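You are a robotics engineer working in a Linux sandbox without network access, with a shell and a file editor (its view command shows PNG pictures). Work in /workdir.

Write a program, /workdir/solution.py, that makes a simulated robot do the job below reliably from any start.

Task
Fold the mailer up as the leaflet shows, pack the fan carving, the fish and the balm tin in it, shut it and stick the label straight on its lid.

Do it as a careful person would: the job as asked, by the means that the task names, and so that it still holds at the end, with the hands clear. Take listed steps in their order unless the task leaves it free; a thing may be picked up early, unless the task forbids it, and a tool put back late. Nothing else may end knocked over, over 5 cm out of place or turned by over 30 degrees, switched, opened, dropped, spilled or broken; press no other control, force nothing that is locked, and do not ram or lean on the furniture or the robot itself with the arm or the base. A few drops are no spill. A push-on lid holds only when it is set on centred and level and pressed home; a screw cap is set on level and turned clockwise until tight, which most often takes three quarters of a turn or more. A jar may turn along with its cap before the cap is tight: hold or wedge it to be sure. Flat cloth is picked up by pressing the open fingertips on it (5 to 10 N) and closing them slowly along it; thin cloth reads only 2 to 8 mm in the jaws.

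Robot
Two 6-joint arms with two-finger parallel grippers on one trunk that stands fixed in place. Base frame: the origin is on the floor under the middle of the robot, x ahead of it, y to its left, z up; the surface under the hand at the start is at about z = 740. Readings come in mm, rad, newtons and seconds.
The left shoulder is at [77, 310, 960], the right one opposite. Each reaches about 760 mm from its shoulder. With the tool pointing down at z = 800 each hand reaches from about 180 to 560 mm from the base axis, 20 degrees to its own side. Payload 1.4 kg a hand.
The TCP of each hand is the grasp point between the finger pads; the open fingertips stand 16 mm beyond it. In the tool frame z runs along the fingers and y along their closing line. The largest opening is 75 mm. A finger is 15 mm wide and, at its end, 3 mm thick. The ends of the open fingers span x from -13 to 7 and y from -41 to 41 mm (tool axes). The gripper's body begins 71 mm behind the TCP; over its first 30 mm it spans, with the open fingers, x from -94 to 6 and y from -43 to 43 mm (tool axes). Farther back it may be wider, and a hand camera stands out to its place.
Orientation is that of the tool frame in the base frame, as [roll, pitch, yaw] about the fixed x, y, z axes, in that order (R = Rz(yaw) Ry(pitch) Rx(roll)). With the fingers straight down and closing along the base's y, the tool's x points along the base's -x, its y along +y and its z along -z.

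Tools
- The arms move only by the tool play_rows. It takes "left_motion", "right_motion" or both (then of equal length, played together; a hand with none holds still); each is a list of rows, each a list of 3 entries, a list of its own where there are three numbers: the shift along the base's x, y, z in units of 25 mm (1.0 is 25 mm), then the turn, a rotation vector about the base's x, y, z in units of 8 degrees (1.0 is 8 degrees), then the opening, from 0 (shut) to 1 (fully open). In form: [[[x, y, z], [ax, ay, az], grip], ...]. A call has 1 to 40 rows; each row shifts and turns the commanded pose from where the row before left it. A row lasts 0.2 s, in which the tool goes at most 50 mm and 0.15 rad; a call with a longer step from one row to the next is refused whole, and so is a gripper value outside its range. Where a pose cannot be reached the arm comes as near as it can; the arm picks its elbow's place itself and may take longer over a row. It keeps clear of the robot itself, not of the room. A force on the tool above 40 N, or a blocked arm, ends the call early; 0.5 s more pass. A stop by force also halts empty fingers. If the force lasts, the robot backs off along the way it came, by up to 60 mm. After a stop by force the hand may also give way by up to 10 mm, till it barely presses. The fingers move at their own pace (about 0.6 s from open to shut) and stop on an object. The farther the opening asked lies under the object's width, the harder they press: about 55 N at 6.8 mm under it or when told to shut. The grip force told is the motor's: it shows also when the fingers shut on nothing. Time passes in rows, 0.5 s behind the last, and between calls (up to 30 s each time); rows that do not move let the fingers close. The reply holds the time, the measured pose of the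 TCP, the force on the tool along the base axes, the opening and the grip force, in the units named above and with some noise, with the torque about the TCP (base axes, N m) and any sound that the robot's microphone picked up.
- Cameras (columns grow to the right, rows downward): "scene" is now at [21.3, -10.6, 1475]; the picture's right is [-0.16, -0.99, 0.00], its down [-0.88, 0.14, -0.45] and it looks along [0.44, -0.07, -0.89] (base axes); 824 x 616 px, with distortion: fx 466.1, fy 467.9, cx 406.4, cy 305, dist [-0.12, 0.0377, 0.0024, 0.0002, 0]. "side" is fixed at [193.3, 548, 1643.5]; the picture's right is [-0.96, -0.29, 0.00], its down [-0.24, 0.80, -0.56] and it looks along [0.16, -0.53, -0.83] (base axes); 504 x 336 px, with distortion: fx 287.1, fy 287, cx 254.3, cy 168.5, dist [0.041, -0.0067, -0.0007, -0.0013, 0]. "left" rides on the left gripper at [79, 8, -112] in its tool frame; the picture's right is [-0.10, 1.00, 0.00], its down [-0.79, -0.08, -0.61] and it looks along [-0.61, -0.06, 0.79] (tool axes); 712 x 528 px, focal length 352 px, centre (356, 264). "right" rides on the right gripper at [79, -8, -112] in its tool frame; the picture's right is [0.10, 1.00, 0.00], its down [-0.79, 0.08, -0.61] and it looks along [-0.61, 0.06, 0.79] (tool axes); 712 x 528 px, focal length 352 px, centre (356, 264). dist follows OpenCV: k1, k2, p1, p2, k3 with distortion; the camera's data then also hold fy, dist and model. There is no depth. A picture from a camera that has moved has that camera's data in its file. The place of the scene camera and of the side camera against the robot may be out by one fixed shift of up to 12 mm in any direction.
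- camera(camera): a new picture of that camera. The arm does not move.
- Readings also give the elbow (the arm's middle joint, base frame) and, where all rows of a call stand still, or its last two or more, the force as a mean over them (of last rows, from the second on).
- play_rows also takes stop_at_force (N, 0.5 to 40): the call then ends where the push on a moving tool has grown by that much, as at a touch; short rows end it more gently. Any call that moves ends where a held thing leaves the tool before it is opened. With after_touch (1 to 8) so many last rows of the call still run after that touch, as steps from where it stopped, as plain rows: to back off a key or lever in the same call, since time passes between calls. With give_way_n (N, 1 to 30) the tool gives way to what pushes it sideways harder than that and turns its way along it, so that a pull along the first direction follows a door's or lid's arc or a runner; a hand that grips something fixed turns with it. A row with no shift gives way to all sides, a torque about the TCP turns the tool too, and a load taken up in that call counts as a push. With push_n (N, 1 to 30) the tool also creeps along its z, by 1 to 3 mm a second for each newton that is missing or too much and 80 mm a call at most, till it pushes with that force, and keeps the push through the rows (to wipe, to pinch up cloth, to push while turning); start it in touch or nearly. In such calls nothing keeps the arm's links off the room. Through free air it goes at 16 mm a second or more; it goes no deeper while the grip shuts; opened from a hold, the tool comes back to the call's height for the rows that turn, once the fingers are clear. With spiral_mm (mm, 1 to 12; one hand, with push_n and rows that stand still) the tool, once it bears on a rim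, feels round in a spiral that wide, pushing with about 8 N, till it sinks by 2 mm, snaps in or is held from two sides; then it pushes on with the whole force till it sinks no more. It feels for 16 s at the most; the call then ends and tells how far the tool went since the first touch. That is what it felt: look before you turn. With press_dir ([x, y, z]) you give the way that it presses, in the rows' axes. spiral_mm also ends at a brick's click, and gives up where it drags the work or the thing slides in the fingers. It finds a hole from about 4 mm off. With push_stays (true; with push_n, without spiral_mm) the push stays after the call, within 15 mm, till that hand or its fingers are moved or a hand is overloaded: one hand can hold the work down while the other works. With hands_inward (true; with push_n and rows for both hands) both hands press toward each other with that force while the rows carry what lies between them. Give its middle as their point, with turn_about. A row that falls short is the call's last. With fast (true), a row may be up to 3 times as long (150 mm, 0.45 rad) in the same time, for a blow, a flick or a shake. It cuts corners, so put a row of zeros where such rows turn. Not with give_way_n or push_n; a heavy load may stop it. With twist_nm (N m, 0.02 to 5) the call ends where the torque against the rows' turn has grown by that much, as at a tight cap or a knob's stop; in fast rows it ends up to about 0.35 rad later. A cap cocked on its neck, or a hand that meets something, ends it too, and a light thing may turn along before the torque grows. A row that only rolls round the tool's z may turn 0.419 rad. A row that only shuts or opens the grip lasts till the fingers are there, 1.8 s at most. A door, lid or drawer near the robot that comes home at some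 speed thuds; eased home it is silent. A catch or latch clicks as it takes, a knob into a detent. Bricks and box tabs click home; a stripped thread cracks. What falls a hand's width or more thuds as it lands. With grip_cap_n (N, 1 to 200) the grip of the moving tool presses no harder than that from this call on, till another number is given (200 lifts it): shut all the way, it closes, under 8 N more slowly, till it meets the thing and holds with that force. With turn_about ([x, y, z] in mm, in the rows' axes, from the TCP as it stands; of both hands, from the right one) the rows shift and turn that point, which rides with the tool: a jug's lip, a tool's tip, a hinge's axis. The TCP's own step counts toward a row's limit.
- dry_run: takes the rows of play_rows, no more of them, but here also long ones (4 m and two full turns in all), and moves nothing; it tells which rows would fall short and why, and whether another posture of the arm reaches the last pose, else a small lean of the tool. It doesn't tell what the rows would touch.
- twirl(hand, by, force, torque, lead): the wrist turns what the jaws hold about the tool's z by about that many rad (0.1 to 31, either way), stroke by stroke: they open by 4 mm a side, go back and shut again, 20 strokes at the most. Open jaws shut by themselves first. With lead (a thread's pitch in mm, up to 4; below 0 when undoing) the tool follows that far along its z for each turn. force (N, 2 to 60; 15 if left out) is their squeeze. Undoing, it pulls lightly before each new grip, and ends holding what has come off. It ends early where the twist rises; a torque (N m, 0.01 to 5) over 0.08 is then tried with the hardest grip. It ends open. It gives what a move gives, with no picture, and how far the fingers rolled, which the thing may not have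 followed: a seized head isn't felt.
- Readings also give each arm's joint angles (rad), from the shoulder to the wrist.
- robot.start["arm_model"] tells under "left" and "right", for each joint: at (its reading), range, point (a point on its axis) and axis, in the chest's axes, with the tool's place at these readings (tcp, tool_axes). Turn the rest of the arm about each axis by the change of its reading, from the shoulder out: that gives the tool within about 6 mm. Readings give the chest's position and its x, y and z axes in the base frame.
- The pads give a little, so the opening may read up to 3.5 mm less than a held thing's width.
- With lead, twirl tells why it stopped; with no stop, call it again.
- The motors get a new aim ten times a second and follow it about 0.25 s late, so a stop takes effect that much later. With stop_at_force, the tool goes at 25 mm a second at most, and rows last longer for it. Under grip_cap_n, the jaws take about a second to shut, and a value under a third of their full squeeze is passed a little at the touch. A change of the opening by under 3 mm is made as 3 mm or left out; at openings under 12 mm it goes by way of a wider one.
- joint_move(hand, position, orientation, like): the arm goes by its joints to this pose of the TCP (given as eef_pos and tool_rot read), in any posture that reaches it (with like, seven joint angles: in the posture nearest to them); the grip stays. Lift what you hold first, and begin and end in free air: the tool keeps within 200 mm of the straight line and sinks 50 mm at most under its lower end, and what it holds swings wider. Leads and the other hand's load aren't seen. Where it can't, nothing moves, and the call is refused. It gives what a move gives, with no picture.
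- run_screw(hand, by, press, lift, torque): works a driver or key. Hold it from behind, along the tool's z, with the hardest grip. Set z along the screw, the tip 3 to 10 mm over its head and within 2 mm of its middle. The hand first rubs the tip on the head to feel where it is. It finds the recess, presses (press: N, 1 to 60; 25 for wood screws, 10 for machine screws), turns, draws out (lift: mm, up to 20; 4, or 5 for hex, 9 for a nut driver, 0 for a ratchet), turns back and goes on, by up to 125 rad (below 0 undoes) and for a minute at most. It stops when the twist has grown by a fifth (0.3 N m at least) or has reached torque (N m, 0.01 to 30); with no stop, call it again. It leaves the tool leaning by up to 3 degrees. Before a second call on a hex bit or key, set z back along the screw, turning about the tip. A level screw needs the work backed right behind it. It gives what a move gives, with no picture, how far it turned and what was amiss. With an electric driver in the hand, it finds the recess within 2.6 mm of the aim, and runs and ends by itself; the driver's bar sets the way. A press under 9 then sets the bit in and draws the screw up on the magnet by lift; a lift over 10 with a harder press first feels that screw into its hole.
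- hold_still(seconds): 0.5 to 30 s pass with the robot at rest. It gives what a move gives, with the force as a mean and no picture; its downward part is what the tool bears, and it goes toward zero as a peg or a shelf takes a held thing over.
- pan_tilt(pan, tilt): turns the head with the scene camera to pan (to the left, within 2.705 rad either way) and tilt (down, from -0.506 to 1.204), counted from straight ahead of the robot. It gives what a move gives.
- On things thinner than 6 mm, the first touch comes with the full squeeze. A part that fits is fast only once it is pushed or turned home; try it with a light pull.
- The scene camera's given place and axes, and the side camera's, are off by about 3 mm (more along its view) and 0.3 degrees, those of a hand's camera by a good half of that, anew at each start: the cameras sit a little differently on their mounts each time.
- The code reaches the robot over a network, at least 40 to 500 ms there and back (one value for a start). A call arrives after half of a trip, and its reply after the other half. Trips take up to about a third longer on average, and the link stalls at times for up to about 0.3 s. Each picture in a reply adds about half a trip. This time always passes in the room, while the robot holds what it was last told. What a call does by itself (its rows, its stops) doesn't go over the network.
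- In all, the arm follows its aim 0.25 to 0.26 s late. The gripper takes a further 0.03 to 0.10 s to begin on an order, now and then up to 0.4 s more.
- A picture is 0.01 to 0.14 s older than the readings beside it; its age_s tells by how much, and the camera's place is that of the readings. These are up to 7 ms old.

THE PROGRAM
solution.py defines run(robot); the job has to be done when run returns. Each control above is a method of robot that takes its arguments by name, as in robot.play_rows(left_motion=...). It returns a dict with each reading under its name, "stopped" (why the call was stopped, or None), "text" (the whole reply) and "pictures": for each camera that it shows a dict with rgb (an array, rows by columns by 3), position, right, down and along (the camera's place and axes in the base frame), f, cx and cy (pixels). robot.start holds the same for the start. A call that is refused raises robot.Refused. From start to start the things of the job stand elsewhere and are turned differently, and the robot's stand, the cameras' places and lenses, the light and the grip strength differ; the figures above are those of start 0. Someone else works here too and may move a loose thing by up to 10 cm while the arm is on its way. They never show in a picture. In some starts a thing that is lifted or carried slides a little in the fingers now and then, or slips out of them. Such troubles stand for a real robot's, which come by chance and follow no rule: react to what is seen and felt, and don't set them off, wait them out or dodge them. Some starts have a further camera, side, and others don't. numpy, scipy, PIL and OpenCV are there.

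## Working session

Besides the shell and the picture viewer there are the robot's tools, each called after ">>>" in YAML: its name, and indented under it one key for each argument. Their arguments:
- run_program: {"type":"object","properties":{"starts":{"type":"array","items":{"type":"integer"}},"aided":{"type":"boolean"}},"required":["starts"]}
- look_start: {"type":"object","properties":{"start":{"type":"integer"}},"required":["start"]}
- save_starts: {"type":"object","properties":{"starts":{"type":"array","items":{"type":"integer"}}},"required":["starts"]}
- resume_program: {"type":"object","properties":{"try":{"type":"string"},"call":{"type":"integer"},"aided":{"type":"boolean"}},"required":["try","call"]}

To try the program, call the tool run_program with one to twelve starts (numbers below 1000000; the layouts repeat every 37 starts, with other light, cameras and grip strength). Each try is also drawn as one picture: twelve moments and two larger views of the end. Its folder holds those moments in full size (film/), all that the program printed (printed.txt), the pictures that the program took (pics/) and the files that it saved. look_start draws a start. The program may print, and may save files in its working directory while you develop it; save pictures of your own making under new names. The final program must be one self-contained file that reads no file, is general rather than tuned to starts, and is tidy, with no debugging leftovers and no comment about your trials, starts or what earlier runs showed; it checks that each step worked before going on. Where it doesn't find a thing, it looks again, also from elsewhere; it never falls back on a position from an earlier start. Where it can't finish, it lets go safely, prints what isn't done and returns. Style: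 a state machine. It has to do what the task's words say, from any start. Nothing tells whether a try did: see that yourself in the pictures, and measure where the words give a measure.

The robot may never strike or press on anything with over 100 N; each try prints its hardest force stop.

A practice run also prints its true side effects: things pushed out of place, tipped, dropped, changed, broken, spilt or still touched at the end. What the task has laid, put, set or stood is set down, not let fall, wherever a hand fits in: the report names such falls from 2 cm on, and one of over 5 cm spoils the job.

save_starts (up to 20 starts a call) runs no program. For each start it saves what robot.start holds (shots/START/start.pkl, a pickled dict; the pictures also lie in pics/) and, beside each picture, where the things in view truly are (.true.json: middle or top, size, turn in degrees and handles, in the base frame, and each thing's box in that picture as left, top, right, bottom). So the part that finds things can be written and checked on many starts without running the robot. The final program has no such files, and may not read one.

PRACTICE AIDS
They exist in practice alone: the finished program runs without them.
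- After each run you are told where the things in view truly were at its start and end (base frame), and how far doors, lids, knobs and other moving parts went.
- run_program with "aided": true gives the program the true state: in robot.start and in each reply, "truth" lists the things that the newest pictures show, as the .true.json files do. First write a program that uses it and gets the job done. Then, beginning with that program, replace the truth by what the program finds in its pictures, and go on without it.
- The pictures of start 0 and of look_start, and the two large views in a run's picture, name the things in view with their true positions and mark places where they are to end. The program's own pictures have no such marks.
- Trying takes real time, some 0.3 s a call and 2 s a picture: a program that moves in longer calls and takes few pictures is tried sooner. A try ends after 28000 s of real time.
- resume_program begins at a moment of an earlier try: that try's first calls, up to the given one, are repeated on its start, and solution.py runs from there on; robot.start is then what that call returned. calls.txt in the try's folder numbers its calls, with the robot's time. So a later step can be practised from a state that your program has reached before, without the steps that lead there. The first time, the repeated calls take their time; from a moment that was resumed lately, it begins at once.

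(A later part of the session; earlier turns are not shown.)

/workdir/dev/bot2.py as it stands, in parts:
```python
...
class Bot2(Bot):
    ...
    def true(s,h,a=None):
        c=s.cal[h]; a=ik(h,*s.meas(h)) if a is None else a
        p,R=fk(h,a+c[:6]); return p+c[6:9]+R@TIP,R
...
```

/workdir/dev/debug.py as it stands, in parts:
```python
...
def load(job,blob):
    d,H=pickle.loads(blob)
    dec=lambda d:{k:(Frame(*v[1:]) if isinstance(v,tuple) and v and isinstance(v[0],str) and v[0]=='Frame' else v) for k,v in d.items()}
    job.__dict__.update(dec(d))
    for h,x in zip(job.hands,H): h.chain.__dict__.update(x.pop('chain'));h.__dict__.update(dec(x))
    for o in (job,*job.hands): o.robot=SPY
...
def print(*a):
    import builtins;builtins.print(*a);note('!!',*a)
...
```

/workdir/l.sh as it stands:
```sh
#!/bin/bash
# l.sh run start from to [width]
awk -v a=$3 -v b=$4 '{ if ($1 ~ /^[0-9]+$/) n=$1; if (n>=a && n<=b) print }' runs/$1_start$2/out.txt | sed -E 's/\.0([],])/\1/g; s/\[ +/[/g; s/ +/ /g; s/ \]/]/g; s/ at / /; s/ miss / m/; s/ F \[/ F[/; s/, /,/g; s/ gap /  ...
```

```bash
cd /workdir && cat src/d_box.py src/e_sight.py src/g_lid.py src/g_pack.py
```

```text
# ---------------------------------------------------------------- the mailer with its folds

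def make_panels():
    """Each panel's parent, the way from its hinge to its free edge, the hinge's distance, its outline."""
    def both(half):
        return half + [(u, -v) for u, v in half[::-1]]

    panels = {
        'floor': (None, (1, 0), 0, both([(-61.5, 98.2), (61.5, 98.2)])),
        'front': ('floor', (-1, 0), 61.5, both([(-61.5, 95), (-134.5, 95)])),
        'back': ('floor', (1, 0), 61.5, both([(61.5, 95), (134.6, 95)])),
        'lid': ('back', (1, 0), 134.6, both([(134.6, 87.3), (254.4, 87.3)])),
        'tuck': ('lid', (1, 0), 254.4, both([(254.4, 83), (302, 83), (316, 77), (322, 63)]))}
    ear = [(64.5, 95), (64.5, 152.5), (116, 152.5), (129.5, 129.5), (132, 95)]
    wing = [(137, 87.3), (140.3, 103), (149, 118), (165, 135), (187.5, 150.8), (225, 150.8), (247.3, 87.3)]
    for hand, side in ('left ', 1), ('right ', -1):
        for name, parent, outline in (
                ('front ear', 'front', [(-u, v) for u, v in ear]), ('back ear', 'back', ear), ('wing', 'lid', wing),
                ('outer', 'floor', [(-63, 98.2), (-63, 171.3), (63, 171.3), (63, 98.2)]),
                ('top', hand + 'outer', [(-59, 171.3), (-59, 178.2), (59, 178.2), (59, 171.3)]),
                ('inner', hand + 'top', [(-59, 178.2), (-56.5, 250), (56.5, 250), (59, 178.2)])):
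            panels[hand + name] = parent, (0, side), outline[0][1], [(u, v * side) for u, v in outline]
    return panels


PANELS = make_panels()


def fold(frame, angles):
    """Each panel's axes and origin when the mailer lies at a frame, folded by these angles."""
    poses = {None: (frame.axes, frame.origin + [0, 0, CARD / 2])}
    for name, (parent, (du, dv), distance, _) in PANELS.items():
        axes, origin = poses[parent]
        hinge, bent = np.array([du, dv, 0]) * distance, axes @ turn(np.array([dv, -du, 0]) * angles.get(name, 0))
        poses[name] = bent, origin + (axes - bent) @ hinge
    return poses


def make_edges(spacing=8):
    """Points on the mailer's edges and hinges, their steps along them and their panels; each panel's borders."""
    points, steps, owners, borders = [], [], [], []
    for index, (name, (_, _, _, outline)) in enumerate(PANELS.items()):
        corners = np.array(outline, float)
        ways = np.roll(corners, -1, 0) - corners
        for corner, way in zip(corners, ways):
            count = int(np.linalg.norm(way) / spacing + 0.5)
            for point in corner + way * (np.arange(count)[:, None] + 0.5) / count:
                if all(parent != name or point @ out < hinge - 0.5 for parent, out, hinge, _ in PANELS.values()):
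                    points.append([*point, 0])
                    steps.append([*way / count, 0])
                    owners.append(index)
        outward = unit(ways[:, ::-1] * [1, -1])
        outward *= np.sign(((corners - corners.mean(0)) * outward).sum(1))[:, None]
        borders.append(np.resize(np.c_[outward, (corners * outward).sum(1)], (8, 3)))
    return np.array(points), np.array(steps), np.array(owners), np.array(borders).transpose(0, 2, 1)


EDGE_POINTS, EDGE_STEPS, EDGE_PANELS, BORDERS = make_edges()
WAYS = 12


def visible_edges(frame, angles, eye):
    """The edge points, with their steps, that the mailer does not hide from an eye. A NaN angle drops a flap."""
    axes, origins = map(np.array, zip(*list(fold(frame, angles).values())[1:]))
    points = np.einsum('nij,nj->ni', axes[EDGE_PANELS], EDGE_POINTS) + origins[EDGE_PANELS]
    steps = np.einsum('nij,nj->ni', axes[EDGE_PANELS], EDGE_STEPS)
    local, rays = (points - origins[:, None]) @ axes, unit(eye - points) @ axes
    reach = -local[..., 2] / (rays[..., 2] + 1e-9)
    crossing = local[..., :2] + rays[..., :2] * reach[..., None]
    shown = ~((crossing @ BORDERS[:, :2] < BORDERS[:, 2:]).all(2) & (reach > 2)).any(0)
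    shown &= np.isfinite(points[:, 0])
    return points[shown], steps[shown]


def warmth(rgb):
    """How much redder than blue colours are; card and wood are warm, the arms are not."""
    logs = np.log(rgb.astype(np.float32) + 4)
    return logs[..., 0] - logs[..., 2]


class Edges:
    """For each pixel of a view and each direction: how much speaks for an edge or a crease of the card there."""

    def __init__(self, view, frame, shrink=1):
        self.view, self.frame, self.shrink = view, frame, shrink
        rgb = cv2.resize(view.rgb.astype(np.float32), None, None, 1 / shrink, 1 / shrink, cv2.INTER_AREA)
        shade = shade_of(rgb)
        card_warmth, card_shade = [np.nanpercentile(view.plan(image, frame.moved(60, 0, 0), 170, 8, 0), 65)
                                   for image in (warmth(view.rgb), view.shade)]
        warm = cv2.GaussianBlur(warmth(rgb), (0, 0), 1) > card_warmth - 0.3
        gripper = cv2.erode(np.float32(~warm & (shade < card_shade)), np.ones((2, 2)))
        warm = cv2.dilate(np.float32(warm), np.ones((5, 5))) * (1 - cv2.dilate(gripper, np.ones((8, 8)), anchor=(3, 3)))
        rows, columns = np.mgrid[-6:7, -6:7]
        energies = []
        for angle in np.arange(WAYS) * 180 / WAYS:
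            along, across = columns * cos(angle) + rows * sin(angle), rows * cos(angle) - columns * sin(angle)
            bell = np.exp(-across**2 / 2 - along**2 / 14)
            step, line = across * bell, (np.average(across**2, weights=bell) - across**2) * bell
            energies.append(sum(cv2.filter2D(shade, -1, 2 * kernel / np.abs(kernel).sum())**2
                                for kernel in (step, line)))
        floor = 0.025**2 + 0.6 * np.mean(energies, 0)
        self.maps = np.concatenate([
            (np.minimum(energy / (floor + 1.6 * cv2.GaussianBlur(energy, (0, 0), 2.5)), 1) - 0.25) * warm
            for energy in energies])
        self.size = np.array(shade.shape[::-1])

    def pixels(self, points):
        return (self.view.project(points) + 0.5) / self.shrink - 0.5

    def sample(self, angles):
        """The visible edge points, their directions in the picture and their weights."""
        points, steps = visible_edges(self.frame, angles, self.view.place)
        pixels = self.pixels(points)
        strides = self.pixels(points + steps) - pixels
        lengths, directions = np.linalg.norm(strides, axis=1), unit(strides)
        one, other = cKDTree(pixels).query_pairs(5, output_type='ndarray').T
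        apart = pixels[one] - pixels[other]
        along = (apart * directions[one]).sum(1)
        overlap = (np.exp((along**2 - (apart**2).sum(1)) / 4) * (1 - np.abs(along) / 5)
                   * (directions[one] * directions[other]).sum(1)**8)
        lengths = np.minimum(lengths / 5, 1)
        crowd = lengths + sum(np.bincount(a, overlap * lengths[b], len(points)) for a, b in ((one, other), (other, one)))
        ways = np.rint(np.arctan2(strides[:, 1], strides[:, 0]) / np.pi * WAYS) % WAYS
        return points, ways, lengths / np.maximum(crowd, 1)

    def support(self, pixels, ways):
        """The evidence at pixels, given as one row for each edge point."""
        inside = ((pixels > 1) & (pixels < self.size - 2)).all(2)
        rows = pixels[..., 1] + (ways * self.size[1])[:, None].astype(np.float32)
        return inside * cv2.remap(self.maps, pixels[..., 0], rows, cv2.INTER_LINEAR)

    def score(self, angles):
        points, ways, weights = self.sample(angles)
        return weights @ self.support(self.pixels(points)[:, None].astype(np.float32), ways)[:, 0]

    def search(self, angles, reach, cell, swing):
        """Move the frame to the best fit within reach and swing; give the share of the edges that agree."""
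        frame, best = self.frame, -np.inf
        points, ways, weights = self.sample(angles)
        shifts = np.arange(-reach, reach + cell / 2, cell)
        shifts = np.stack(np.meshgrid(shifts, shifts, [1]), -1).reshape(-1, 3).astype(np.float32)
        for yaw in np.linspace(-swing, swing, 2 * int(swing / cell * 2.5) + 1):
            turned = frame.moved(0, 0, yaw).world(frame.local(points))
            pixels = self.pixels(turned)
            slopes = [self.pixels(turned + axis) - pixels for axis in frame.axes.T[:2]]
            support = self.support(shifts @ np.stack([*slopes, pixels], 1).astype(np.float32), ways)
            scores = weights @ support
            top = scores.argmax()
            if scores[top] > best:
                best, seen = scores[top], weights @ (support[:, top] != 0)
                self.frame = frame.moved(*shifts[top, :2].tolist(), yaw)
        return best / (seen + 20)

    def refine(self, angles):
        """Fit the frame closely, letting the walls stand a little off their angles; give the share that agrees."""
        eased = dict(angles)
        for step in 1.5, 1, 0.5:
            for name in angles:
                if angles[name] > 10 and not name.endswith(('ear', 'top')):
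                    eased.update(fit_hinges([self], eased, {name: eased[name] + step * np.arange(-4, 5)}))
            share = self.search(eased, 4 * step, 0.5 * step, step)
        return share

    def find(self, angles):
        """How well the mailer is seen near the frame, or else farther off, and where."""
        edges, finds = copy(self), []
        for reach, cell, swing in (18, 1.5, 5), (120, 3, 33):
            edges.search(angles, reach, cell, swing)
            finds.append((edges.refine(angles), edges.frame))
            if finds[0][0] > 0.31:
                break
        return max(finds, key=lambda find: find[0])

    def locate(self, angles):
        share, frame = self.find(angles)
        if share < 0.2:
            raise Failed('the mailer is not in sight')
        self.frame = frame


def fit_hinges(sights, angles, choices, reluctance=0.5):
    """The angles of some hinges, out of the choices for each, that agree best with the sights."""
    def merit(trial):
        change = sum(abs(angle - angles[name]) for name, angle in trial.items())
        return sum(edges.score({**angles, **trial}) for edges in sights) - min(change / 10, reluctance)

    return max((dict(zip(choices, values)) for values in product(*choices.values())), key=merit)


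# ---------------------------------------------------------------- the goods and the label

BOARD, FEEDER = 9.0, 75.0
# Each thing's tint against that of the table, the height of its outline, and that outline.
LOOKS = {
    'fan carving': ((0.11, -0.13, -0.95), 15, [(-27, 0), (-10, 48), (4, 43), (16, 31), (24, 16), (27, 0),
                                               (24, -16), (16, -31), (4, -43), (-10, -48)]),
    'fish': ((0.39, 0.2, -0.3), 9, [(0, -46), (11, -36), (17, -15), (13, 5), (6, 21), (14, 40), (14, 46),
                                    (-14, 46), (-14, 40), (-6, 21), (-13, 5), (-17, -15), (-11, -36)]),
    'balm tin': ((-0.58, -0.05, -0.85), 16, [(22 * cos(angle), 22 * sin(angle)) for angle in range(0, 360, 15)]),
    'label': ((-0.15, -0.25, 0.3), 0, [(-45, -30), (-45, 30), (45, 30), (45, -30)])}


def tints(view, near):
    """Redness, yellowness and shade of each pixel, against those of the table round a frame."""
    logs = np.log(cv2.GaussianBlur(view.rgb.astype(np.float32), (0, 0), 0.7) + 4)
    image = np.dstack([logs[..., :2] - logs[..., 1:], logs[..., :2].mean(2)])
    table = view.plan(image, Frame(near.x, near.y), 200, 5, 0).reshape(-1, 3)
    table = table[table[:, :2].sum(1) > np.nanpercentile(table[:, :2].sum(1), 80) - 0.2]
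    return image - np.median(table[table[:, 2] >= np.median(table[:, 2])], 0)


def match_thing(view, name, near, ground, reach, swing):
    """How well a thing on a ground is seen within reach and swing of a frame, and its frame."""
    tint, height, outline = LOOKS[name]
    swing = 0 if name == 'balm tin' else swing
    likeness = 1 / (1 + (((tints(view, near) - tint) / (0.14, 0.13, 0.55))**2).sum(2)**2).astype(np.float32)
    for cell, step in (2, 5), (0.5, 0.5):
        rim, span = int(68 / cell), int(reach / cell)
        plan = np.nan_to_num(view.plan(likeness, near, (rim + span) * cell, cell, ground + height), nan=0.3)
        finds = []
        for yaw in np.arange(-swing, swing + 0.1, step):
            corners = (np.array(outline) @ turn([0, 0, yaw])[:2, :2].T / cell + rim)[:, ::-1]
            shape = cv2.fillPoly(np.zeros((2 * rim + 1,) * 2, np.float32), [np.int32(corners * 16)], 1, shift=4)
            kernel = np.subtract(*[cv2.GaussianBlur(shape, (0, 0), blur / cell) for blur in (1.5, 5)])
            _, score, _, (column, row) = cv2.minMaxLoc(cv2.matchTemplate(plan, kernel, cv2.TM_CCORR))
            finds.append((score / kernel.clip(0).sum(), (row - span) * cell, (column - span) * cell, yaw))
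        score, *change = max(finds)
        near, reach, swing = near.moved(*change), 4, min(swing, 5)
    return score, near


def see_thing(view, name, near, ground, reach, swing):
    """The frame of a thing, or None where it is not seen."""
    score, frame = match_thing(view, name, near, ground, reach, swing)
    return frame if score > (0.45 if name == 'label' else 0.22) else None


# ---------------------------------------------------------------- moves for the lid

LID, WING_HINGE = 119.8, 87.3
RIM = WALL + CARD / 2


def hold_lid(hand, box):
    """Pinch the upright lid across the hinge of a flat wing."""
    hand.fly(box, u=20, w=210, z=165, heading=90, pitch=70, gap=50)
    hand.sweep([dict(u=HALF_DEPTH + 2, w=175), dict(w=70, z=150)], speed=20)
    pinch(hand, 'lid')


def fold_wing(hand, box):
    """Sweep a wing round with one finger till it lies on the upright lid, and squeeze the two."""
    def on_wing(angle):
        radius, force = np.interp(angle, (90, 140), (47, 37)), np.interp(angle, (0, 50, 110, 165), (0, 3, 3, 0))
        u = HALF_DEPTH - radius * sin(angle) + np.interp(angle, (0, 90), (8, 1.5)) * cos(angle)
        behind = HALF_DEPTH + np.interp(angle, (0, 90, 140), (14, 12, 3))
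        return dict(u=u, w=WING_HINGE + radius * cos(angle) + 1.5 * sin(angle), gap=behind - u,
                    push=(-force * cos(angle), -force * sin(angle), 0))

    hand.fly(box, u=0, w=210, z=150, heading=90, pitch=72, finger=INNER, gap=6)
    hand.sweep([dict(u=HALF_DEPTH + 25, w=175, z=130), dict(w=on_wing(0)['w'])])
    hand.sweep([on_wing(angle) for angle in (0, 25, 50, 70, 90, 110, 130, 150, 165)], speed=8)
    pinch(hand, 'folded wing', 4, 11, u=HALF_DEPTH - 0.5, finger=MIDDLE, settle=3)


def leave_wing(hand):
    hand.sweep([dict(u=HALF_DEPTH - 18, gap=50, push=NO_PUSH), dict(u=HALF_DEPTH - 28, w=85, gap=74), dict(w=130),
                dict(w=190, z=170)], speed=14)


def on_lid(lid, radius):
    """The place (u, z) on the lid's outer face, so far from its hinge, when it is shut by an angle."""
    return np.array([HALF_DEPTH - radius * sin(lid) + CARD / 2 * cos(lid),
                     RIM + radius * cos(lid) + CARD / 2 * sin(lid)])


def on_tuck(lid, tuck, radius):
    """The place (u, z) on the tuck flap's outer face, so far from its hinge."""
    return on_lid(lid, LID) - on_lid(lid, 0) + on_lid(lid + tuck, radius)


def at(place, **rest):
    return dict(u=place[0], z=place[1], **rest)


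def start_tuck(hand, box):
    """Pinch the upright tuck flap and bend it forward, so that it stays leaning."""
    hand.fly(box, u=40, w=170, z=280, heading=90, pitch=50, gap=50)
    hand.sweep([dict(u=HALF_DEPTH + 2, w=110, z=280), dict(w=15, z=RIM + LID + 38, pitch=42)], speed=20)
    pinch(hand, 'tuck flap')
    hand.sweep([at(on_tuck(0, angle, 40), roll=-angle, push=(0, 0, -4)) for angle in range(0, 71, 10)], settle=3)
    hand.sweep([at(on_tuck(0, angle, 40), roll=-angle, push=NO_PUSH) for angle in (60, 50, 38)])
    hand.go(gap=30)
    hand.go(speed=14, **at(on_tuck(0, 32, 88)))


def behind_tuck(lid, tuck, radius=50):
    """The stance with the inner fingertip on the tuck flap and the outer one clear of the lid."""
    u, z = on_tuck(lid, tuck, radius)
    return dict(u=u, z=z, finger=INNER, roll=-lid * tuck / 220,
                gap=np.clip(HALF_DEPTH - (z - RIM) * sin(lid) / cos(lid) + 22 - u, 12, 74))


def fold_tuck(hand, box, lid, tuck, w, force):
    """Come down behind the leaning tuck flap and sweep it round to an angle."""
    hand.fly(box, u=30, w=170, z=280, heading=90, pitch=45, gap=12, finger=INNER)
    hand.sweep([dict(behind_tuck(lid, 5, 88), w=w + 15, pitch=42), dict(behind_tuck(lid, 15), w=w, speed=14)])
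    for angles in np.array_split(np.linspace(25, tuck, 11), 4):
        hand.sweep([dict(behind_tuck(lid, angle), push=(-force * cos(angle), 0, -force * sin(angle)))
                    for angle in angles], speed=10)
        if hand.miss()[2] > 12:
            raise Failed('the tuck flap does not fold')
        force += max(hand.miss()[0] - 2, 0) / 2


def leave_tuck(hand):
    hand.sweep([dict(behind_tuck(0, angle, 52), push=NO_PUSH) for angle in (110, 90, 65)]
               + [dict(z=260, w=60, gap=30), dict(w=190, z=240, pitch=60)], speed=14)


def astride_lid(lid):
    """The stance with the outer fingertip on the lid and the inner one holding the tuck flap in."""
    front = on_tuck(lid, 114, 48)
    du, dz = on_lid(lid, LID - np.interp(lid, (0, 35), (20, 40))) - front
    return at(front, finger=INNER, gap=np.hypot(du, dz), roll=-np.degrees(np.arctan2(dz, du)),
              push=(0, 0, np.interp(lid, (15, 42), (-8, -4))))


def lower_lid(hand, lid):
    """Bring the lid down with its tuck flap held in, till the flap is behind the front wall."""
    for angles in np.array_split(np.linspace(lid, 58, 6), 3):
        hand.sweep([astride_lid(angle) for angle in angles], speed=8)
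    for angle, gap, roll in (62, 54, -15), (70, 66, 0):
        hand.go(speed=8, **at(on_lid(angle, LID - 40), finger=OUTER, gap=gap, roll=roll))


def press_lid(hand):
    hand.sweep([at(on_lid(angle, LID - 40), gap=70, roll=5, push=(0, 0, -4)) for angle in (80, 90)], speed=6, settle=1)
    hand.sweep([dict(push=(0, 0, -force)) for force in (8, 12, 16, 20)], settle=4)
    hand.sweep([dict(push=NO_PUSH), dict(z=130, speed=10), dict(w=150)])


# ---------------------------------------------------------------- moves for the goods

# Each thing's width, where along its length and under which heading it is taken, and the stance for laying it down.
GOODS = {'fan carving': (54, 2, 68, dict(u=7, w=-36, heading=0, pitch=32, roll=7)),
         'fish': (34, -7, 90, dict(u=7, w=14, heading=0, pitch=31, roll=0)),
         'balm tin': (49, 0, 90, dict(u=1, w=50, heading=90, pitch=8, roll=-6))}


def hover(hand, name, spot):
    width, _, heading, place = GOODS[name]
    hand.fly(spot, **dict(place, u=-10, w=25, z=80, heading=heading, gap=min(width + 26, 74)))


def straddle(hand, spot, hold):
    """Bring the pads, which lie behind the leaning fingertips, over the place where a thing is to be held."""
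    heading = hand.stance['heading']
    hand.refer(spot)
    hand.go(u=0, w=hold - hand.stance['pitch'] / 3, z=BOARD + 32, heading=heading, settle=2)


def pick(hand, name):
    """Take the thing under the fingers across its width, and lift it clear of the others."""
    width, _, _, place = GOODS[name]
    lag = hand.miss()[2]
    ground = touch_down(hand, BOARD + 4, 24, force=4) - abs(place['roll']) / 4
    hand.sweep([dict(z=ground + 1.5 - max(lag, 0)), dict(gap=0)], settle=4, grip_cap_n=25)
    hand.laden = True
    hand.go(z=ground + 45, speed=10)
    if abs(hand.gap - width) > 7:
        raise Failed(f'the {name} is not between the fingers')


def lay(hand, name, box, hold):
    """Carry the held thing round the wing and over the wall, and ease it down and up to its neighbour."""
    width, _, _, place = GOODS[name]
    hand.refer(box)
    beside = max(hand.stance['w'], 255)
    hand.sweep([dict(w=beside), dict(place, u=-6, w=beside, z=60), dict(w=165, z=RIM + 24), dict(w=place['w'] + 8)])
    hand.go(u=place['u'] - hold)
    hand.sweep([dict(z=34, speed=16), dict(z=28, speed=3)])
    lag = hand.miss()[2]
    for z in np.arange(24, -12, -2.5):
        hand.go(z=z, w=place['w'] + np.interp(z, (13, 16), (0, 8)), speed=4)
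        if hand.miss()[2] > lag + 2.5:
            break
    if hand.gap < width - 12:
        raise Failed(f'the {name} has slipped from the fingers')
    hand.laden = False
    hand.sweep([dict(gap=hand.gap + 7)], settle=2, grip_cap_n=200)
    hand.sweep([dict(z=30, speed=8), dict(z=RIM + 25), dict(u=-8), dict(w=250)])


# ---------------------------------------------------------------- moves for the label

LID_TOP = RIM + CARD / 2
LABEL_PLACE = 0, -20, 0


def take_label(hand, label):
    """Pinch the label's free end and peel it off its feeder."""
    hand.refer(label)
    hand.sweep([dict(u=-54, w=0, z=80, heading=90, roll=-62, speed=14), dict(u=-34, z=76)], speed=6)
    hand.go(u=-33, z=79 - min(hand.miss()[2], 0))
    hand.has_label = True
    hand.sweep([dict(z=82, gap=11), dict(u=-32, z=84, gap=6), dict(z=85, gap=0)], settle=2)
    hand.sweep([dict(u=-32, z=90), dict(u=-28, z=110), dict(u=-24, z=135), dict(z=170, speed=12)], speed=5)


def lay_label(hand, spot):
    """Bring the label's far end down on the lid, then its held end."""
    hand.refer(spot)
    hand.sweep([dict(u=-15, w=0, z=127, heading=90, speed=12), dict(u=-24, z=110), dict(u=-29, z=95),
                dict(u=-31, z=84)], speed=6)


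def free_label(hand):
    """Open the fingers and draw the lower one out from under the label."""
    hand.has_label = False
    hand.go(finger=INNER, gap=14, settle=3)
    hand.sweep([dict(u=-46, z=84, roll=-55), dict(u=-64, z=86), dict(u=-70, z=130, speed=16)], speed=3)
    hand.go(u=-30, w=120, z=160)


def reach_label(hand, spot):
    hand.fly(spot, u=20, w=80, z=150, heading=90, pitch=30, gap=8)
    hand.go(w=0, z=100)
    press_down(hand, 14, height=LID_TOP)


def rub_label(hand):
    """Press the label on at its ends, its corners and its middle."""
    for w, gap in (0, 66), (-18, 70), (18, 70), (0, 24):
        hand.sweep([dict(push=NO_PUSH), dict(z=96), dict(u=0, w=w, gap=gap)])
        press_down(hand, 12, height=LID_TOP)
    hand.sweep([dict(push=NO_PUSH), dict(z=96), dict(w=100, z=150)])
```

```bash
cd /workdir && cat f.sh sm.sh st.py an.py th.py | head -120; cat dev/full.py; grep -n "Setback\|== saved" runs/085_start11/out.txt | tail -30; grep -n "Setback\|== saved" runs/085_start14/out.txt | tail -12;  grep -n "Setback\|== saved" runs/085_start5/out.txt | tail -8
```

```text
#!/bin/bash
# f.sh run start from to [drop-regex] [width]
./l.sh $1 $2 $3 $4 300 | sed -E "s/ (${5:-XX})=[-0-9]+//g; s/ t[0-9]+ / /; /SEE/! s/\.[0-9]?//g" | cut -c1-${6:-135}
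#!/bin/bash
date; for d in runs/$1_*; do echo "== $d $(grep saved $d/out.txt | tail -1)"; grep -E "^!!|BAD|THING|STOP" $d/out.txt | grep -v "left the tool\|^!! Setback" | cut -c1-150; [ -n "$2" ] && (grep -E "FIT" $d/out.txt | sed 's/^[0-9]* FIT //;s/right /R/g;s/left /L/g;s/ront //g;s/ack e/e/g;s/nner//g;s/ear//g' | tr -d '\n'; echo); done
#!/usr/bin/env python3
# st.py run start side a b : stance angles and joints per call
import sys
exec(open('/workdir/dev/data.py').read())
run,st,side,a,b=sys.argv[1:6];d=f'runs/{run}_start{st}'
log=pickle.load(open(d+'/log.pkl','rb'));rec=[r for m,k,r in log if k=='loc'][-1]
for m,k,r in log:
    if k=='play_rows' and int(a)<=m<=int(b):
        h=Hand(None,side,r);h.chain.__dict__.update(rec['hands'][side=='right']['chain']);h.take_stance();s=h.stance
        print(m,'xyz %.0f %.0f %.0f'%(s['u'],s['w']*h.side,s['z']),'h%.0f r%.0f p%.0f g%.0f'%(s['heading'],s['roll'],s['pitch'],s['gap']),'J',np.rint(h.joints).astype(int),'F',np.rint(h.force).astype(int),'M',r[side+'_moment'])
#!/usr/bin/env python3
import pickle,sys
run,st,a,b,tol=sys.argv[1:6];names=sys.argv[6:]
L=pickle.load(open(f'runs/{run}_start{st}/log.pkl','rb'))
for x in names:
    last=None;print(st,x,end=': ')
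    for n,k,r in L:
        if int(a)<=n<=int(b) and k!='loc':
            for t in r.get('truth') or []:
                if t['name']=='mailer '+x and (last is None or abs(last-t['now'])>float(tol)): print('%d:%.0f'%(n,t['now']),end=' ');last=t['now']
    print()
#!/usr/bin/env python3
import pickle,sys
run,st,a,b=sys.argv[1:5];names=sys.argv[5:]
L=pickle.load(open(f'runs/{run}_start{st}/log.pkl','rb'));last={}
for n,k,r in L:
    if int(a)<=n<=int(b) and k!='loc':
        for t in r.get('truth') or []:
            if any(t['name'].startswith(x) for x in names):
                v=(tuple(int(x) for x in t['centre']),int(t.get('yaw',0)),t.get('tilt'))
                if last.get(t['name'])!=v: print(n,t['name'][:4],*v,end=' ; ');last[t['name']]=v
print()
MAX_SETBACKS=3
1:== saved 6 -> survey_arms t8
7:== saved 78 -> square_blank t92
8:== saved 78 -> crease_flaps t92
24:!! Setback in crease_flaps: stopped in row 5 (right hand): the force on the tool passed its limit at 42 N (the readings are from after the stop); the commanded pose is now the measured one
25:== saved 96 -> recover t113
38:== saved 115 -> square_blank t139
39:== saved 115 -> crease_flaps t139
55:!! Setback in crease_flaps: stopped in row 5 (right hand): the force on the tool passed its limit at 46 N (the readings are from after the stop); the commanded pose is now the measured one
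56:== saved 133 -> recover t161
69:== saved 152 -> square_blank t187
70:== saved 152 -> crease_flaps t187
266:== saved 474 -> raise_back t542
282:== saved 502 -> raise_front t573
297:== saved 526 -> pin_ears t609
315:== saved 550 -> lock_left_side t630
345:== saved 601 -> lock_right_side t699
380:== saved 664 -> pack t779
481:== saved 818 -> check_packing t937
490:== saved 821 -> crease_tuck t942
514:== saved 862 -> crease_wings t997
536:== saved 892 -> shut_lid t1037
555:== saved 925 -> fetch_label t1083
561:!! Setback in fetch_label: the label is not where it was
562:== saved 931 -> recover t1091
568:== saved 940 -> fetch_label t1104
573:!! Setback in fetch_label: the label is not where it was
574:== saved 945 -> recover t1112
505:== saved 902 -> fetch_label t1266
517:!! Setback in fetch_label: stopped in row 4 (right hand): the force on the tool passed its limit at 57 N (the readings are from after the stop); the commanded pose is now the measured one
518:== saved 912 -> recover t1281
525:== saved 921 -> stick_label t1294
530:!! Setback in stick_label: the label is not in the fingers
531:== saved 926 -> recover t1305
537:== saved 935 -> fetch_label t1322
545:!! Setback in fetch_label: stopped in row 6 (right hand): the force on the tool passed its limit at 40 N (the readings are from after the stop); the commanded pose is now the measured one
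546:== saved 941 -> recover t1333
557:== saved 952 -> fetch_label t1348
565:!! Setback in fetch_label: stopped in row 7 (right hand): the force on the tool passed its limit at 40 N (the readings are from after the stop); the commanded pose is now the measured one
566:== saved 958 -> recover t1359
406:== saved 704 -> shut_lid t938
425:== saved 737 -> fetch_label t987
436:!! Setback in fetch_label: stopped in row 5 (right hand): the force on the tool passed its limit at 40 N (the readings are from after the stop); the commanded pose is now the measured one
437:== saved 747 -> recover t1002
444:== saved 758 -> stick_label t1017
456:== saved 778 -> press_label t1055
470:== saved 799 -> finish t1081
472:== saved 799 -> None t1081
```

```bash
cd /workdir && ./f.sh 085 11 925 950; ./th.py 085 11 600 950 label; ./f.sh 085 14 902 960; ./th.py 085 14 902 960 label; ./st.py 085 14 right 902 912; ./f.sh 085 11 78 97
```

```text
925 LOC 350 15 -1 moved [4 4] err [0 1 0] [44] 
925 FIT lid=92/91?;
== saved 925 -> fetch_label t1083
926 SEE label 0.53 316 -268 -4 err [-29.7 27. -0.5] 
 SHORT 927 right lean 0 right hand would fall short: row 22,23,24,25 (row 22: the arm would meet the robot's body; short by 6 mm and 08
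 SHORT 928 right lean 3 right hand would fall short: row 25 (row 25: the arm would meet the robot's body; short by 3 mm and 052 rad; no
930 fetch_label* r [-69 -0 121] m[1 -0 1] F[0 1 1] p47 g16 | [347,13,741] -91 0 Rbe=89 Rfe=89 Ri=74 Rw=103 Ro=43 Rt=33
931 SEE label 0.31 296 -297 -2 err [-48.5 -2.8 0.5] 
!! Setback in fetch_label: the label is not where it was
== saved 931 -> recover t1091
933 let_go r [249 265 123] m[1 1 1] F[-1 -0 -1] p46 g32 | [347,13,741] -91 0 Rbe=89 Rfe=89 Ri=74 Rw=103 Ro=43 Rt=33
935 let_go r [250 264 192] m[2 0 1] F[1 -1 -2] p46 g32 | [347,13,741] -91 0 Rbe=89 Rfe=89 Ri=74 Rw=103 Ro=43 Rt=33
937 let_go r [247 406 192] m[0 2 0] F[-1 -0 -3] p46 g32 | [347,13,741] -91 0 Lfe=90 Lo=90 Lt=78 Ri=74 Ro=43 Rt=33
939 recover* r [301 449 182] m[1 -0 2] F[-4 2 -1] p-1 g32 | [347,13,741] -91 0 Lfe=90 Lo=90 Lt=78 Ri=74 Rt=33
940 FIT
== saved 940 -> fetch_label t1104
941 SEE label 0.53 316 -268 -4 err [-29.7 27. -0.5] 
 SHORT 942 right lean 0 right hand would fall short: row 22,23,24,25 (row 22: the arm would meet the robot's body; short by 5 mm and 07
944 fetch_label* r [-69 0 120] m[0 0 0] F[-0 1 0] p50 g16 | [347,13,741] -91 0 Rbe=89 Rfe=89 Ri=74 Rw=103 Ro=43 Rt=33
945 SEE label 0.31 293 -299 -4 err [-51.5 -4.3 -0.5] 
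!! Setback in fetch_label: the label is not where it was
== saved 945 -> recover t1112
!! too many
601 labe (393, -301, 785) -93 88 ; 680 labe (452, -326, 777) -92 0 ; 868 labe (342, -298, 740) -93 180 ; 
902 LOC 349 21 -1 moved [3 2] err [0 -0 0] [43] 
902 FIT lid=92/91?;
== saved 902 -> fetch_label t1266
903 SEE label 0.86 429 -355 4 err [0.4 -1.8 0.5] 
905 fetch_label* r [-71 0 117] m[-1 0 -2] F[2 -1 1] p47 g16 | [334,26,741] -92 0 Rbe=90 Rfe=90 Ri=91 Rw=103 Ro=90 Rt=88
906 SEE label 0.87 431 -356 5 err [1.9 -3.8 1.] 
 NEAR 908 right feeder 9 step 7/8 finger
 NEAR 908 right label -2 step 7/8 finger
908 take_label r [-39 0 71] m[-5 0 -4] F[-0 -2 3] p48 g16 | [334,26,741] -92 0 Rbe=90 Rfe=90 Ri=91 Ro=90 Rt=88
 NEAR 910 right label -0 step 0/1 finger
910 take_label r [-36 1 81] m[-3 1 -1] F[0 -0 -4] p50 g16 | [334,26,741] -92 0 Rbe=90 Rfe=90 Ri=91 Ro=90 Rt=88
 NEAR 912 right label -0 step 0/5 finger
 STOP 912 stopped in row 4 (right hand): the force on the tool passed its limit 57 N (the readings are from after the stop); the comman
912 take_label r [-33 2 81] m[-0 2 -2] F[1 0 -1] p50 g0 | [334,26,741] -92 0 Rbe=90 Rfe=90 Ri=91 Ro=90 Rt=88
!! Setback in fetch_label: stopped in row 4 (right hand): the force on the tool passed its limit 57 N (the readings are from after the 
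== saved 912 -> recover t1281
 NEAR 914 right label 4 step 0/4 finger
914 let_go r [398 361 84] m[0 -0 2] F[-2 0 0] p50 g0 | [334,26,741] -92 0 Rbe=90 Rfe=90 Ri=91 Ro=90 Rt=88
916 let_go r [398 362 153] m[1 0 2] F[2 -0 -1] p51 g0 | [334,26,741] -92 0 Rbe=90 Rfe=90 Ri=91 Ro=90 Rt=88
918 let_go r [398 450 152] m[0 0 1] F[-1 3 -1] p50 g0 | [334,26,741] -92 0 Lbe=90 Lfe=90 Li=99 Lo=90 Lt=81
920 recover* r [299 449 181] m[-0 -0 1] F[-4 2 -2] p0 g0 | [334,26,741] -92 0 Lbe=90 Lfe=90 Li=99 Lo=90 Lt=81
921 FIT
== saved 921 -> stick_label t1294
922 LOC 348 22 -1 moved [0 0] err [-0 0 0] [44] 
924 stick_label* r [-15 -1 163] m[-0 -1 -1] F[-0 -0 2] p60 g0 | [334,26,741] -92 0 B=91 F=89 Lt=81 L=91 Rfe=90 Ri=91 Rw=103 Ro=90 Rt=88
925 SEE label 0.00 356 -9 6 err [-198.2 313.2 22.4] 
926 SEE label 0.02 373 -13 24 err [-180.2 313.8 39.9] 
!! Setback in stick_label: the label is not in the fingers
== saved 926 -> recover t1305
928 let_go r [332 -3 163] m[0 -0 -0] F[-0 1 1] p60 g16 | [334,26,741] -92 0 B=91 F=89 Lt=81 L=91 Rfe=90 Ri=91 Rw=103 Ro=90 Rt=88 T=88
930 let_go r [332 -4 233] m[0 -1 0] F[0 -0 -2] p60 g16 | [334,26,741] -92 0 F=89 Lt=81 L=91 Rfe=90 Ri=91 Rw=103 Ro=90 Rt=88 T=88
932 let_go r [332 137 236] m[0 0 2] F[-1 3 1] p60 g16 | [334,26,741] -92 0 F=89 L=91 Rbe=90 Rfe=90 Ri=91 Rw=103 Ro=90 Rt=88 T=88
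934 recover* r [298 448 180] m[-1 -1 0] F[-2 1 -2] p-0 g16 | [334,26,741] -92 0 Lbe=90 Lfe=90 Li=99 Lo=90 Lt=81
935 FIT
== saved 935 -> fetch_label t1322
936 SEE label 0.85 461 -366 -15 err [1. -1. 1.] 
938 fetch_label* r [-71 -0 118] m[-1 -0 -1] F[3 0 -1] p54 g16 | [334,26,741] -92 0 Rbe=90 Rfe=90 Ri=91 Rw=103 Ro=90 Rt=88
939 SEE label 0.82 464 -369 -15 err [5.1 -2.9 1.] 
 NEAR 941 right feeder -8 step 7/8 finger
 NEAR 941 right label -2 step 3/8 finger
 STOP 941 stopped in row 6 (right hand): the force on the tool passed its limit 40 N (the readings are from after the stop); the comman
941 take_label r [-55 -1 87] m[18 0 -32] F[1 -0 -5] p60 g16 | [334,26,741] -92 0 Rbe=90 Rfe=90 Ri=91 Ro=90 Rt=88
!! Setback in fetch_label: stopped in row 6 (right hand): the force on the tool passed its limit 40 N (the readings are from after the 
== saved 941 -> recover t1333
 NEAR 943 right feeder 1 step 0/4 finger
 NEAR 943 right label -2 step 0/4 finger
943 let_go r [408 353 85] m[-2 0 -2] F[-0 -0 -4] p58 g31 | [334,26,741] -92 0 Rbe=90 Rfe=90 Ri=91 Ro=90 Rt=88
 NEAR 945 right feeder 9 step 0/6 finger
 NEAR 945 right label 7 step 0/6 finger
945 let_go r [409 352 157] m[-1 -0 0] F[-0 -0 -2] p60 g31 | [334,26,741] -92 0 Rbe=90 Rfe=90 Ri=91 Ro=90 Rt=88
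947 let_go r [405 449 152] m[-5 -0 -5] F[-2 1 1] p59 g31 | [334,26,741] -92 0 Lfe=90 Li=99 Lo=90 Lt=81 Rt=88
951 fly r [297 449 178] m[-2 -0 -1] F[-0 -1 -2] p-0 g31 | [334,26,741] -92 0 Lbe=90 Lfe=90 Li=99 Lo=90 Lt=81
951 recover* r [297 449 178] m[-2 -0 -1] F[-0 -1 -2] p-0 g31 | [334,26,741] -92 0 Lbe=90 Lfe=90 Li=99 Lo=90 Lt=81
952 FIT
== saved 952 -> fetch_label t1348
953 SEE label 0.85 461 -366 -15 err [1.5 -1. 1.] 
955 fetch_label* r [-72 -0 118] m[-2 -0 -1] F[-0 -1 2] p53 g16 | [334,26,741] -92 0 Rbe=90 Rfe=90 Ri=91 Rw=103 Ro=90 Rt=88
956 SEE label 0.83 463 -368 -15 err [3.6 -3. 1.] 
 NEAR 958 right feeder -8 step 7/8 finger
 NEAR 958 right label -2 step 3/8 finger
 STOP 958 stopped in row 7 (right hand): the force on the tool passed its limit 40 N (the readings are from after the stop); the comman
958 take_label r [-55 1 79] m[16 3 -40] F[-0 0 -4] p59 g16 | [334,26,741] -92 0 Rbe=90 Rfe=90 Ri=91 Ro=90 Rt=88
!! Setback in fetch_label: stopped in row 7 (right hand): the force on the tool passed its limit 40 N (the readings are from after the 
== saved 958 -> recover t1359
!! too many
902 labe (411, -349, 815) -86 0 ; 902 labe (449, -347, 777) -86 0 ; 910 labe (411, -349, 818) -86 0 ; 912 labe (442, -361, 815) -106 0 ; 941 labe (450, -347, 777) -86 0 ; 958 labe (444, -361, 815) -105 0 ; 958 labe (451, -348, 777) -85 0 ; 
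905 xyz 358 -361 118 h91 r-47 p4 g16 J [-13 -36  82  -6  15 -99] F [ 3 -2  1] M [0.02, 0.11, -0.09]
908 xyz 392 -360 72 h90 r-48 p6 g16 J [-12  -1  82 -42  16 -98] F [ 0 -2  3] M [0.02, 0.07, 0.07]
910 xyz 395 -361 82 h90 r-50 p5 g16 J [-12  -4  82 -41  15 -98] F [ 1  0 -4] M [-0.02, -0.07, 0.03]
912 xyz 398 -362 81 h91 r-50 p4 g0 J [-11  -3  82 -42  14 -97] F [ 1  0 -1] M [-0.04, -0.03, -0.01]
80 crease_flaps* r [1 200 109] m[1 0 -0] F[-0 -1 2] p0 g0 | [323,-17,741] -86 0 
82 crease_flaps* l [-16 48 89] m[-1 0 -0] F[1 -0 1] p5 g73 | [323,-17,741] -86 0 
84 press_down l [-17 48 1] m[-2 0 -0] F[-5 5 26] p5 g73 | [323,-17,741] -86 0 
85 LOC 326 -16 4 moved [-0 0] err [0 0 -0] [37] 
87 start_side* r [-29 251 70] m[0 1 0] F[2 1 0] p-0 g73 | [323,-17,741] -86 0 
90 start_side r [-45 250 44] m[-1 -0 -0] F[-1 -0 1] p-1 g73 | [323,-17,741] -86 0 
 NEAR 92 right label 3 step 1/2 finger
92 feel_edge r [-45 260 20] m[-1 0 0] F[0 0 2] p-0 g73 | [323,-18,741] -86 0 
 NEAR 94 right feeder 10 step 2/3 finger
 NEAR 94 right label -2 step 1/3 finger
94 touch_down r [-44 261 11] m[-0 1 4] F[-2 3 20] p-0 g73 | [323,-18,741] -86 0 
 NEAR 96 right feeder 8 step 3/5 finger
 NEAR 96 right label -1 step 0/5 finger
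 STOP 96 stopped in row 5 (right hand): the force on the tool passed its limit 42 N (the readings are from after the stop); the command
96 touch_down r [-45 262 11] m[-1 2 4] F[-5 4 19] p-1 g73 | [323,-18,741] -86 0 
!! Setback in crease_flaps: stopped in row 5 (right hand): the force on the tool passed its limit 42 N (the readings are from after the
== saved 96 -> recover t113
```

```bash
cd /workdir && ./th.py 085 11 0 700 label; ./f.sh 085 11 96 215 | grep -v "^ *NEAR.*feeder" | head -120; ls runs/085_start11 | head -30
```

```text
2 labe (414, -325, 815) -92 0 ; 4 labe (452, -326, 777) -92 0 ; 131 labe (414, -325, 814) -92 0 ; 133 labe (414, -325, 815) -92 0 ; 168 labe (415, -325, 818) -92 23 ; 170 labe (389, -324, 794) -102 88 ; 172 labe (389, -324, 794) -105 87 ; 174 labe (392, -308, 789) -95 89 ; 176 labe (393, -301, 785) -93 88 ; 
96 touch_down r [-45 262 11] m[-1 2 4] F[-5 4 19] p-1 g73 | [323,-18,741] -86 0 
!! Setback in crease_flaps: stopped in row 5 (right hand): the force on the tool passed its limit 42 N (the readings are from after the
== saved 96 -> recover t113
98 let_go l [305 30 3] m[0 -0 0] F[-2 3 6] p5 g73 | [323,-18,741] -86 0 
100 let_go l [305 31 148] m[-0 1 -1] F[0 -0 -3] p5 g73 | [323,-18,741] -86 0 
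102 let_go l [304 171 148] m[-1 1 -2] F[3 -1 0] p5 g73 | [323,-18,741] -86 0 
 NEAR 104 right label -1 step 0/4 finger
104 let_go r [295 247 11] m[-0 1 -1] F[-3 7 21] p-0 g72 | [323,-18,741] -86 0 
 NEAR 106 right label 6 step 0/12 finger
106 let_go r [294 248 145] m[-2 2 -4] F[0 0 -2] p-1 g73 | [323,-18,741] -86 0 
108 let_go r [291 388 146] m[-4 2 -4] F[-4 3 -1] p-1 g73 | [323,-18,741] -86 0 
110 recover* l [298 451 178] m[-1 1 -1] F[-3 -2 -1] p-0 g73 | [323,-18,741] -86 0 
114 fly r [299 449 178] m[-0 -0 -1] F[-0 -0 -3] p-0 g73 | [323,-18,741] -86 0 
114 recover* r [299 449 178] m[-0 -0 -1] F[-0 -0 -3] p-0 g73 | [323,-18,741] -86 0 
115 FIT
== saved 115 -> square_blank t139
== saved 115 -> crease_flaps t139
117 crease_flaps* r [2 200 109] m[2 0 -0] F[-0 -1 2] p-0 g0 | [323,-18,741] -86 0 
119 crease_flaps* l [-17 50 87] m[-2 2 -2] F[-0 1 2] p5 g73 | [323,-18,741] -86 0 
121 press_down l [-19 50 -0] m[-4 2 -1] F[-6 7 29] p5 g73 | [323,-18,741] -86 0 
122 LOC 326 -17 4 moved [-0 -1] err [-0 0 -0] [37] 
124 start_side* r [-29 249 69] m[0 -0 -0] F[3 1 -0] p-0 g73 | [323,-18,741] -86 0 
127 start_side r [-45 249 45] m[-1 -0 0] F[0 -1 2] p-1 g73 | [323,-18,741] -86 0 
 NEAR 129 right label 3 step 1/2 finger
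129 feel_edge r [-45 259 20] m[-1 -1 0] F[-0 0 1] p-0 g73 | [323,-18,741] -86 0 
 NEAR 131 right label -2 step 1/3 finger
131 touch_down r [-44 260 11] m[-0 0 4] F[-5 4 23] p-0 g72 | [323,-18,741] -86 0 
 NEAR 133 right label -1 step 0/5 finger
 STOP 133 stopped in row 5 (right hand): the force on the tool passed its limit 46 N (the readings are from after the stop); the comman
133 touch_down r [-44 262 10] m[-0 2 3] F[-5 5 21] p-0 g72 | [323,-18,741] -86 0 
!! Setback in crease_flaps: stopped in row 5 (right hand): the force on the tool passed its limit 46 N (the readings are from after the
== saved 133 -> recover t161
135 let_go l [305 31 3] m[0 -0 0] F[-2 4 10] p5 g73 | [323,-18,741] -86 0 
137 let_go l [305 32 147] m[-0 0 -2] F[0 -0 -3] p5 g73 | [323,-18,741] -86 0 
139 let_go l [303 173 147] m[-2 1 -2] F[3 -1 -0] p5 g73 | [323,-18,741] -86 0 
 NEAR 141 right label -1 step 0/4 finger
141 let_go r [295 246 12] m[-0 -0 0] F[-4 8 22] p-1 g74 | [323,-18,741] -86 0 
 NEAR 143 right label 5 step 0/12 finger
143 let_go r [294 248 145] m[-2 1 -4] F[0 1 -2] p-1 g74 | [323,-18,741] -86 0 
145 let_go r [291 388 145] m[-5 1 -4] F[0 0 0] p-2 g74 | [323,-18,741] -86 0 
147 recover* l [297 450 177] m[-2 0 -2] F[-4 -2 -1] p-0 g73 | [323,-18,741] -86 0 
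151 fly r [298 449 178] m[-1 -0 -1] F[-1 0 -2] p-0 g74 | [323,-18,741] -86 0 
151 recover* r [298 449 178] m[-1 -0 -1] F[-1 0 -2] p-0 g74 | [323,-18,741] -86 0 
152 FIT
== saved 152 -> square_blank t187
== saved 152 -> crease_flaps t187
154 crease_flaps* r [0 200 108] m[0 -0 -2] F[2 -0 0] p0 g0 | [323,-18,741] -86 0 
156 crease_flaps* l [-16 49 86] m[-1 1 -3] F[0 0 2] p5 g73 | [323,-18,741] -86 0 
158 press_down l [-20 50 -1] m[-5 2 -2] F[-4 7 30] p4 g73 | [323,-18,741] -86 0 
159 LOC 326 -17 4 moved [-0 -2] err [-0 -0 0] [37] 
161 start_side* r [-30 249 69] m[-0 -0 -0] F[4 2 -0] p-0 g72 | [323,-18,741] -86 0 
164 start_side r [-46 249 44] m[-2 -0 -0] F[0 -1 1] p-1 g72 | [323,-18,741] -86 0 
 NEAR 166 right label 3 step 1/2 finger
166 feel_edge r [-45 258 19] m[-1 -1 -0] F[-0 0 2] p-0 g72 | [323,-18,741] -86 0 
 NEAR 168 right label -2 step 1/3 finger
168 touch_down r [-44 259 6] m[-0 -1 -0] F[-3 0 1] p-0 g72 | [323,-18,741] -86 0 
 NEAR 170 right label -1 step 2/3 finger
170 touch_down r [-44 260 -0] m[-0 -0 -0] F[-0 0 2] p-0 g72 | [323,-18,741] -86 0 
 NEAR 172 right label 0 step 0/1 finger
172 touch_down r [-44 260 -0] m[-0 -0 0] F[-0 0 7] p-0 g72 | [323,-18,741] -86 0 
 NEAR 174 right label 0 step 0/8 finger
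174 feel_edge r [-44 249 -1] m[-0 -3 0] F[0 -9 7] p-1 g73 | [323,-18,741] -86 0 
 NEAR 176 right label 0 step 0/2 finger
176 feel_edge r [-43 249 -0] m[0 -3 0] F[4 -6 -0] p-0 g73 | [323,-18,741] -86 0 
 NEAR 178 right label -1 step 0/2 finger
178 feel_edge r [-43 249 -0] m[0 -3 0] F[3 -4 -2] p-0 g73 | [323,-18,741] -86 0 
 NEAR 180 right label -1 step 0/2 finger
180 feel_edge r [-43 249 0] m[0 -3 -0] F[3 -6 -3] p-0 g73 | [323,-18,741] -86 0 
 NEAR 182 right label 2 step 0/33 finger
184 lift_by_edge r [-44 181 69] m[-0 0 -4] F[-3 -2 0] p-0 g72 | [324,-18,741] -86 0 Ri=2 Rt=-2
186 lift_by_edge r [-43 192 83] m[0 0 -0] F[0 0 -2] p-0 g72 | [324,-18,741] -86 0 Ri=2 Rt=-2
188 start_side r [-18 204 104] m[1 -0 -1] F[-3 -1 0] p-0 g72 | [324,-18,741] -86 0 Ri=2 Rt=-2
189 LOC 326 -16 4 moved [-0 2] err [-0 2 -0] [33] 
190 FIT right inner=8/2;
192 start_side* r [-30 249 69] m[-0 -0 -0] F[0 0 1] p-0 g72 | [324,-19,741] -86 0 Ri=2 Rt=-2
195 start_side r [-46 249 44] m[-2 -0 -0] F[-0 -0 1] p-1 g72 | [324,-19,741] -86 0 Ri=2 Rt=-2
 NEAR 197 right label 3 step 1/2 finger
197 feel_edge r [-44 259 19] m[-0 -0 -0] F[-1 -0 2] p-0 g72 | [324,-19,741] -86 0 Ri=2 Rt=-2
 NEAR 199 right label -2 step 1/3 finger
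199 touch_down r [-45 259 5] m[-1 -0 -1] F[-2 0 2] p-0 g72 | [324,-19,741] -86 0 Ri=2 Rt=-2
 NEAR 201 right label -1 step 2/3 finger
201 touch_down r [-45 259 -0] m[-1 -0 -0] F[-0 0 2] p-0 g72 | [324,-19,741] -86 0 Ri=2 Rt=-2
 NEAR 203 right label -0 step 0/1 finger
203 touch_down r [-44 259 -1] m[-0 -0 0] F[-1 -0 8] p-0 g72 | [324,-19,741] -86 0 Ri=2 Rt=-2
 NEAR 205 right label 0 step 0/8 finger
205 feel_edge r [-44 251 -1] m[-0 -1 0] F[1 -9 7] p-1 g73 | [324,-19,741] -86 0 Ri=2 Rt=-2
 NEAR 207 right label 1 step 0/2 finger
207 feel_edge r [-44 251 -0] m[-0 -1 0] F[5 -8 -2] p-0 g73 | [324,-19,741] -86 0 Ri=2 Rt=-2
 NEAR 209 right label 1 step 0/2 finger
209 feel_edge r [-43 251 0] m[0 -1 0] F[4 -7 -2] p-0 g73 | [324,-19,741] -86 0 Ri=2 Rt=-2
 NEAR 211 right label 2 step 0/33 finger
213 lift_by_edge r [-44 186 71] m[-0 4 -5] F[-3 -4 -0] p-0 g72 | [324,-19,741] -86 0 Ri=61 Ro=9 Rt=14
215 lift_by_edge r [-44 194 85] m[-0 3 -0] F[0 -0 -3] p0 g72 | [324,-19,741] -86 0 Ri=53 Ro=13 Rt=11
c006_scene.png
c009_left.png
c012_left.png
c015_left.png
c018_left.png
c021_left.png
c024_left.png
c027_left.png
c030_left.png
c043_scene.png
c046_right.png
c049_right.png
c052_right.png
c055_right.png
c058_right.png
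c061_right.png
c064_right.png
c067_right.png
c078_scene.png
c085_scene.png
c115_scene.png
c122_scene.png
c152_scene.png
c159_scene.png
c189_scene.png
c190_right.png
c218_scene.png
c219_right.png
c248_scene.png
c249_right.png
```

```bash
cd /workdir && python3 - <<'E'
import json,glob,numpy as np
for i in range(37):
    T={}
    for f in glob.glob(f'shots/{i}/**/*.true.json',recursive=True):
        d=json.load(open(f))
        for t in (d if isinstance(d,list) else d.get('things',d)):
            T[t['name']]=t
    if i==0: print(T.keys()); print(T['label']); print([t for n,t in T.items() if 'feeder' in n])
    m=T['mailer'];l=T['label'];fd=[t for n,t in T.items() if 'feeder' in n][0]
    print(i,np.rint(m['centre'][:2]),round(m['yaw']+90),'label',np.rint(l['centre'][:2]),round(l['yaw']+90),'dy',round(l['centre'][1]-m['centre'][1]),'feeder',np.rint(fd['centre'][:2]))
E
```

```text
dict_keys(['mailer', 'fan carving', 'mailer inside', 'fish', 'balm tin', 'label', 'yellow duster', 'mailer right back ear', 'mailer right outer wall', 'mailer back wall', 'mailer right wall top', 'mailer right inner wall', 'mailer right front ear', 'mailer right lid wing', 'mailer front wall', 'mailer lid'])
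{'name': 'label', 'centre': [463.0, -449.0, 815.0], 'size': [60.0, 90.0, 0.0], 'yaw': -93.0, 'tilt': 0, 'foot_top_z': [814.0, 816.0]}
[]Traceback (most recent call last):
  File "<stdin>", line 9, in <module>
IndexError: list index out of range
```

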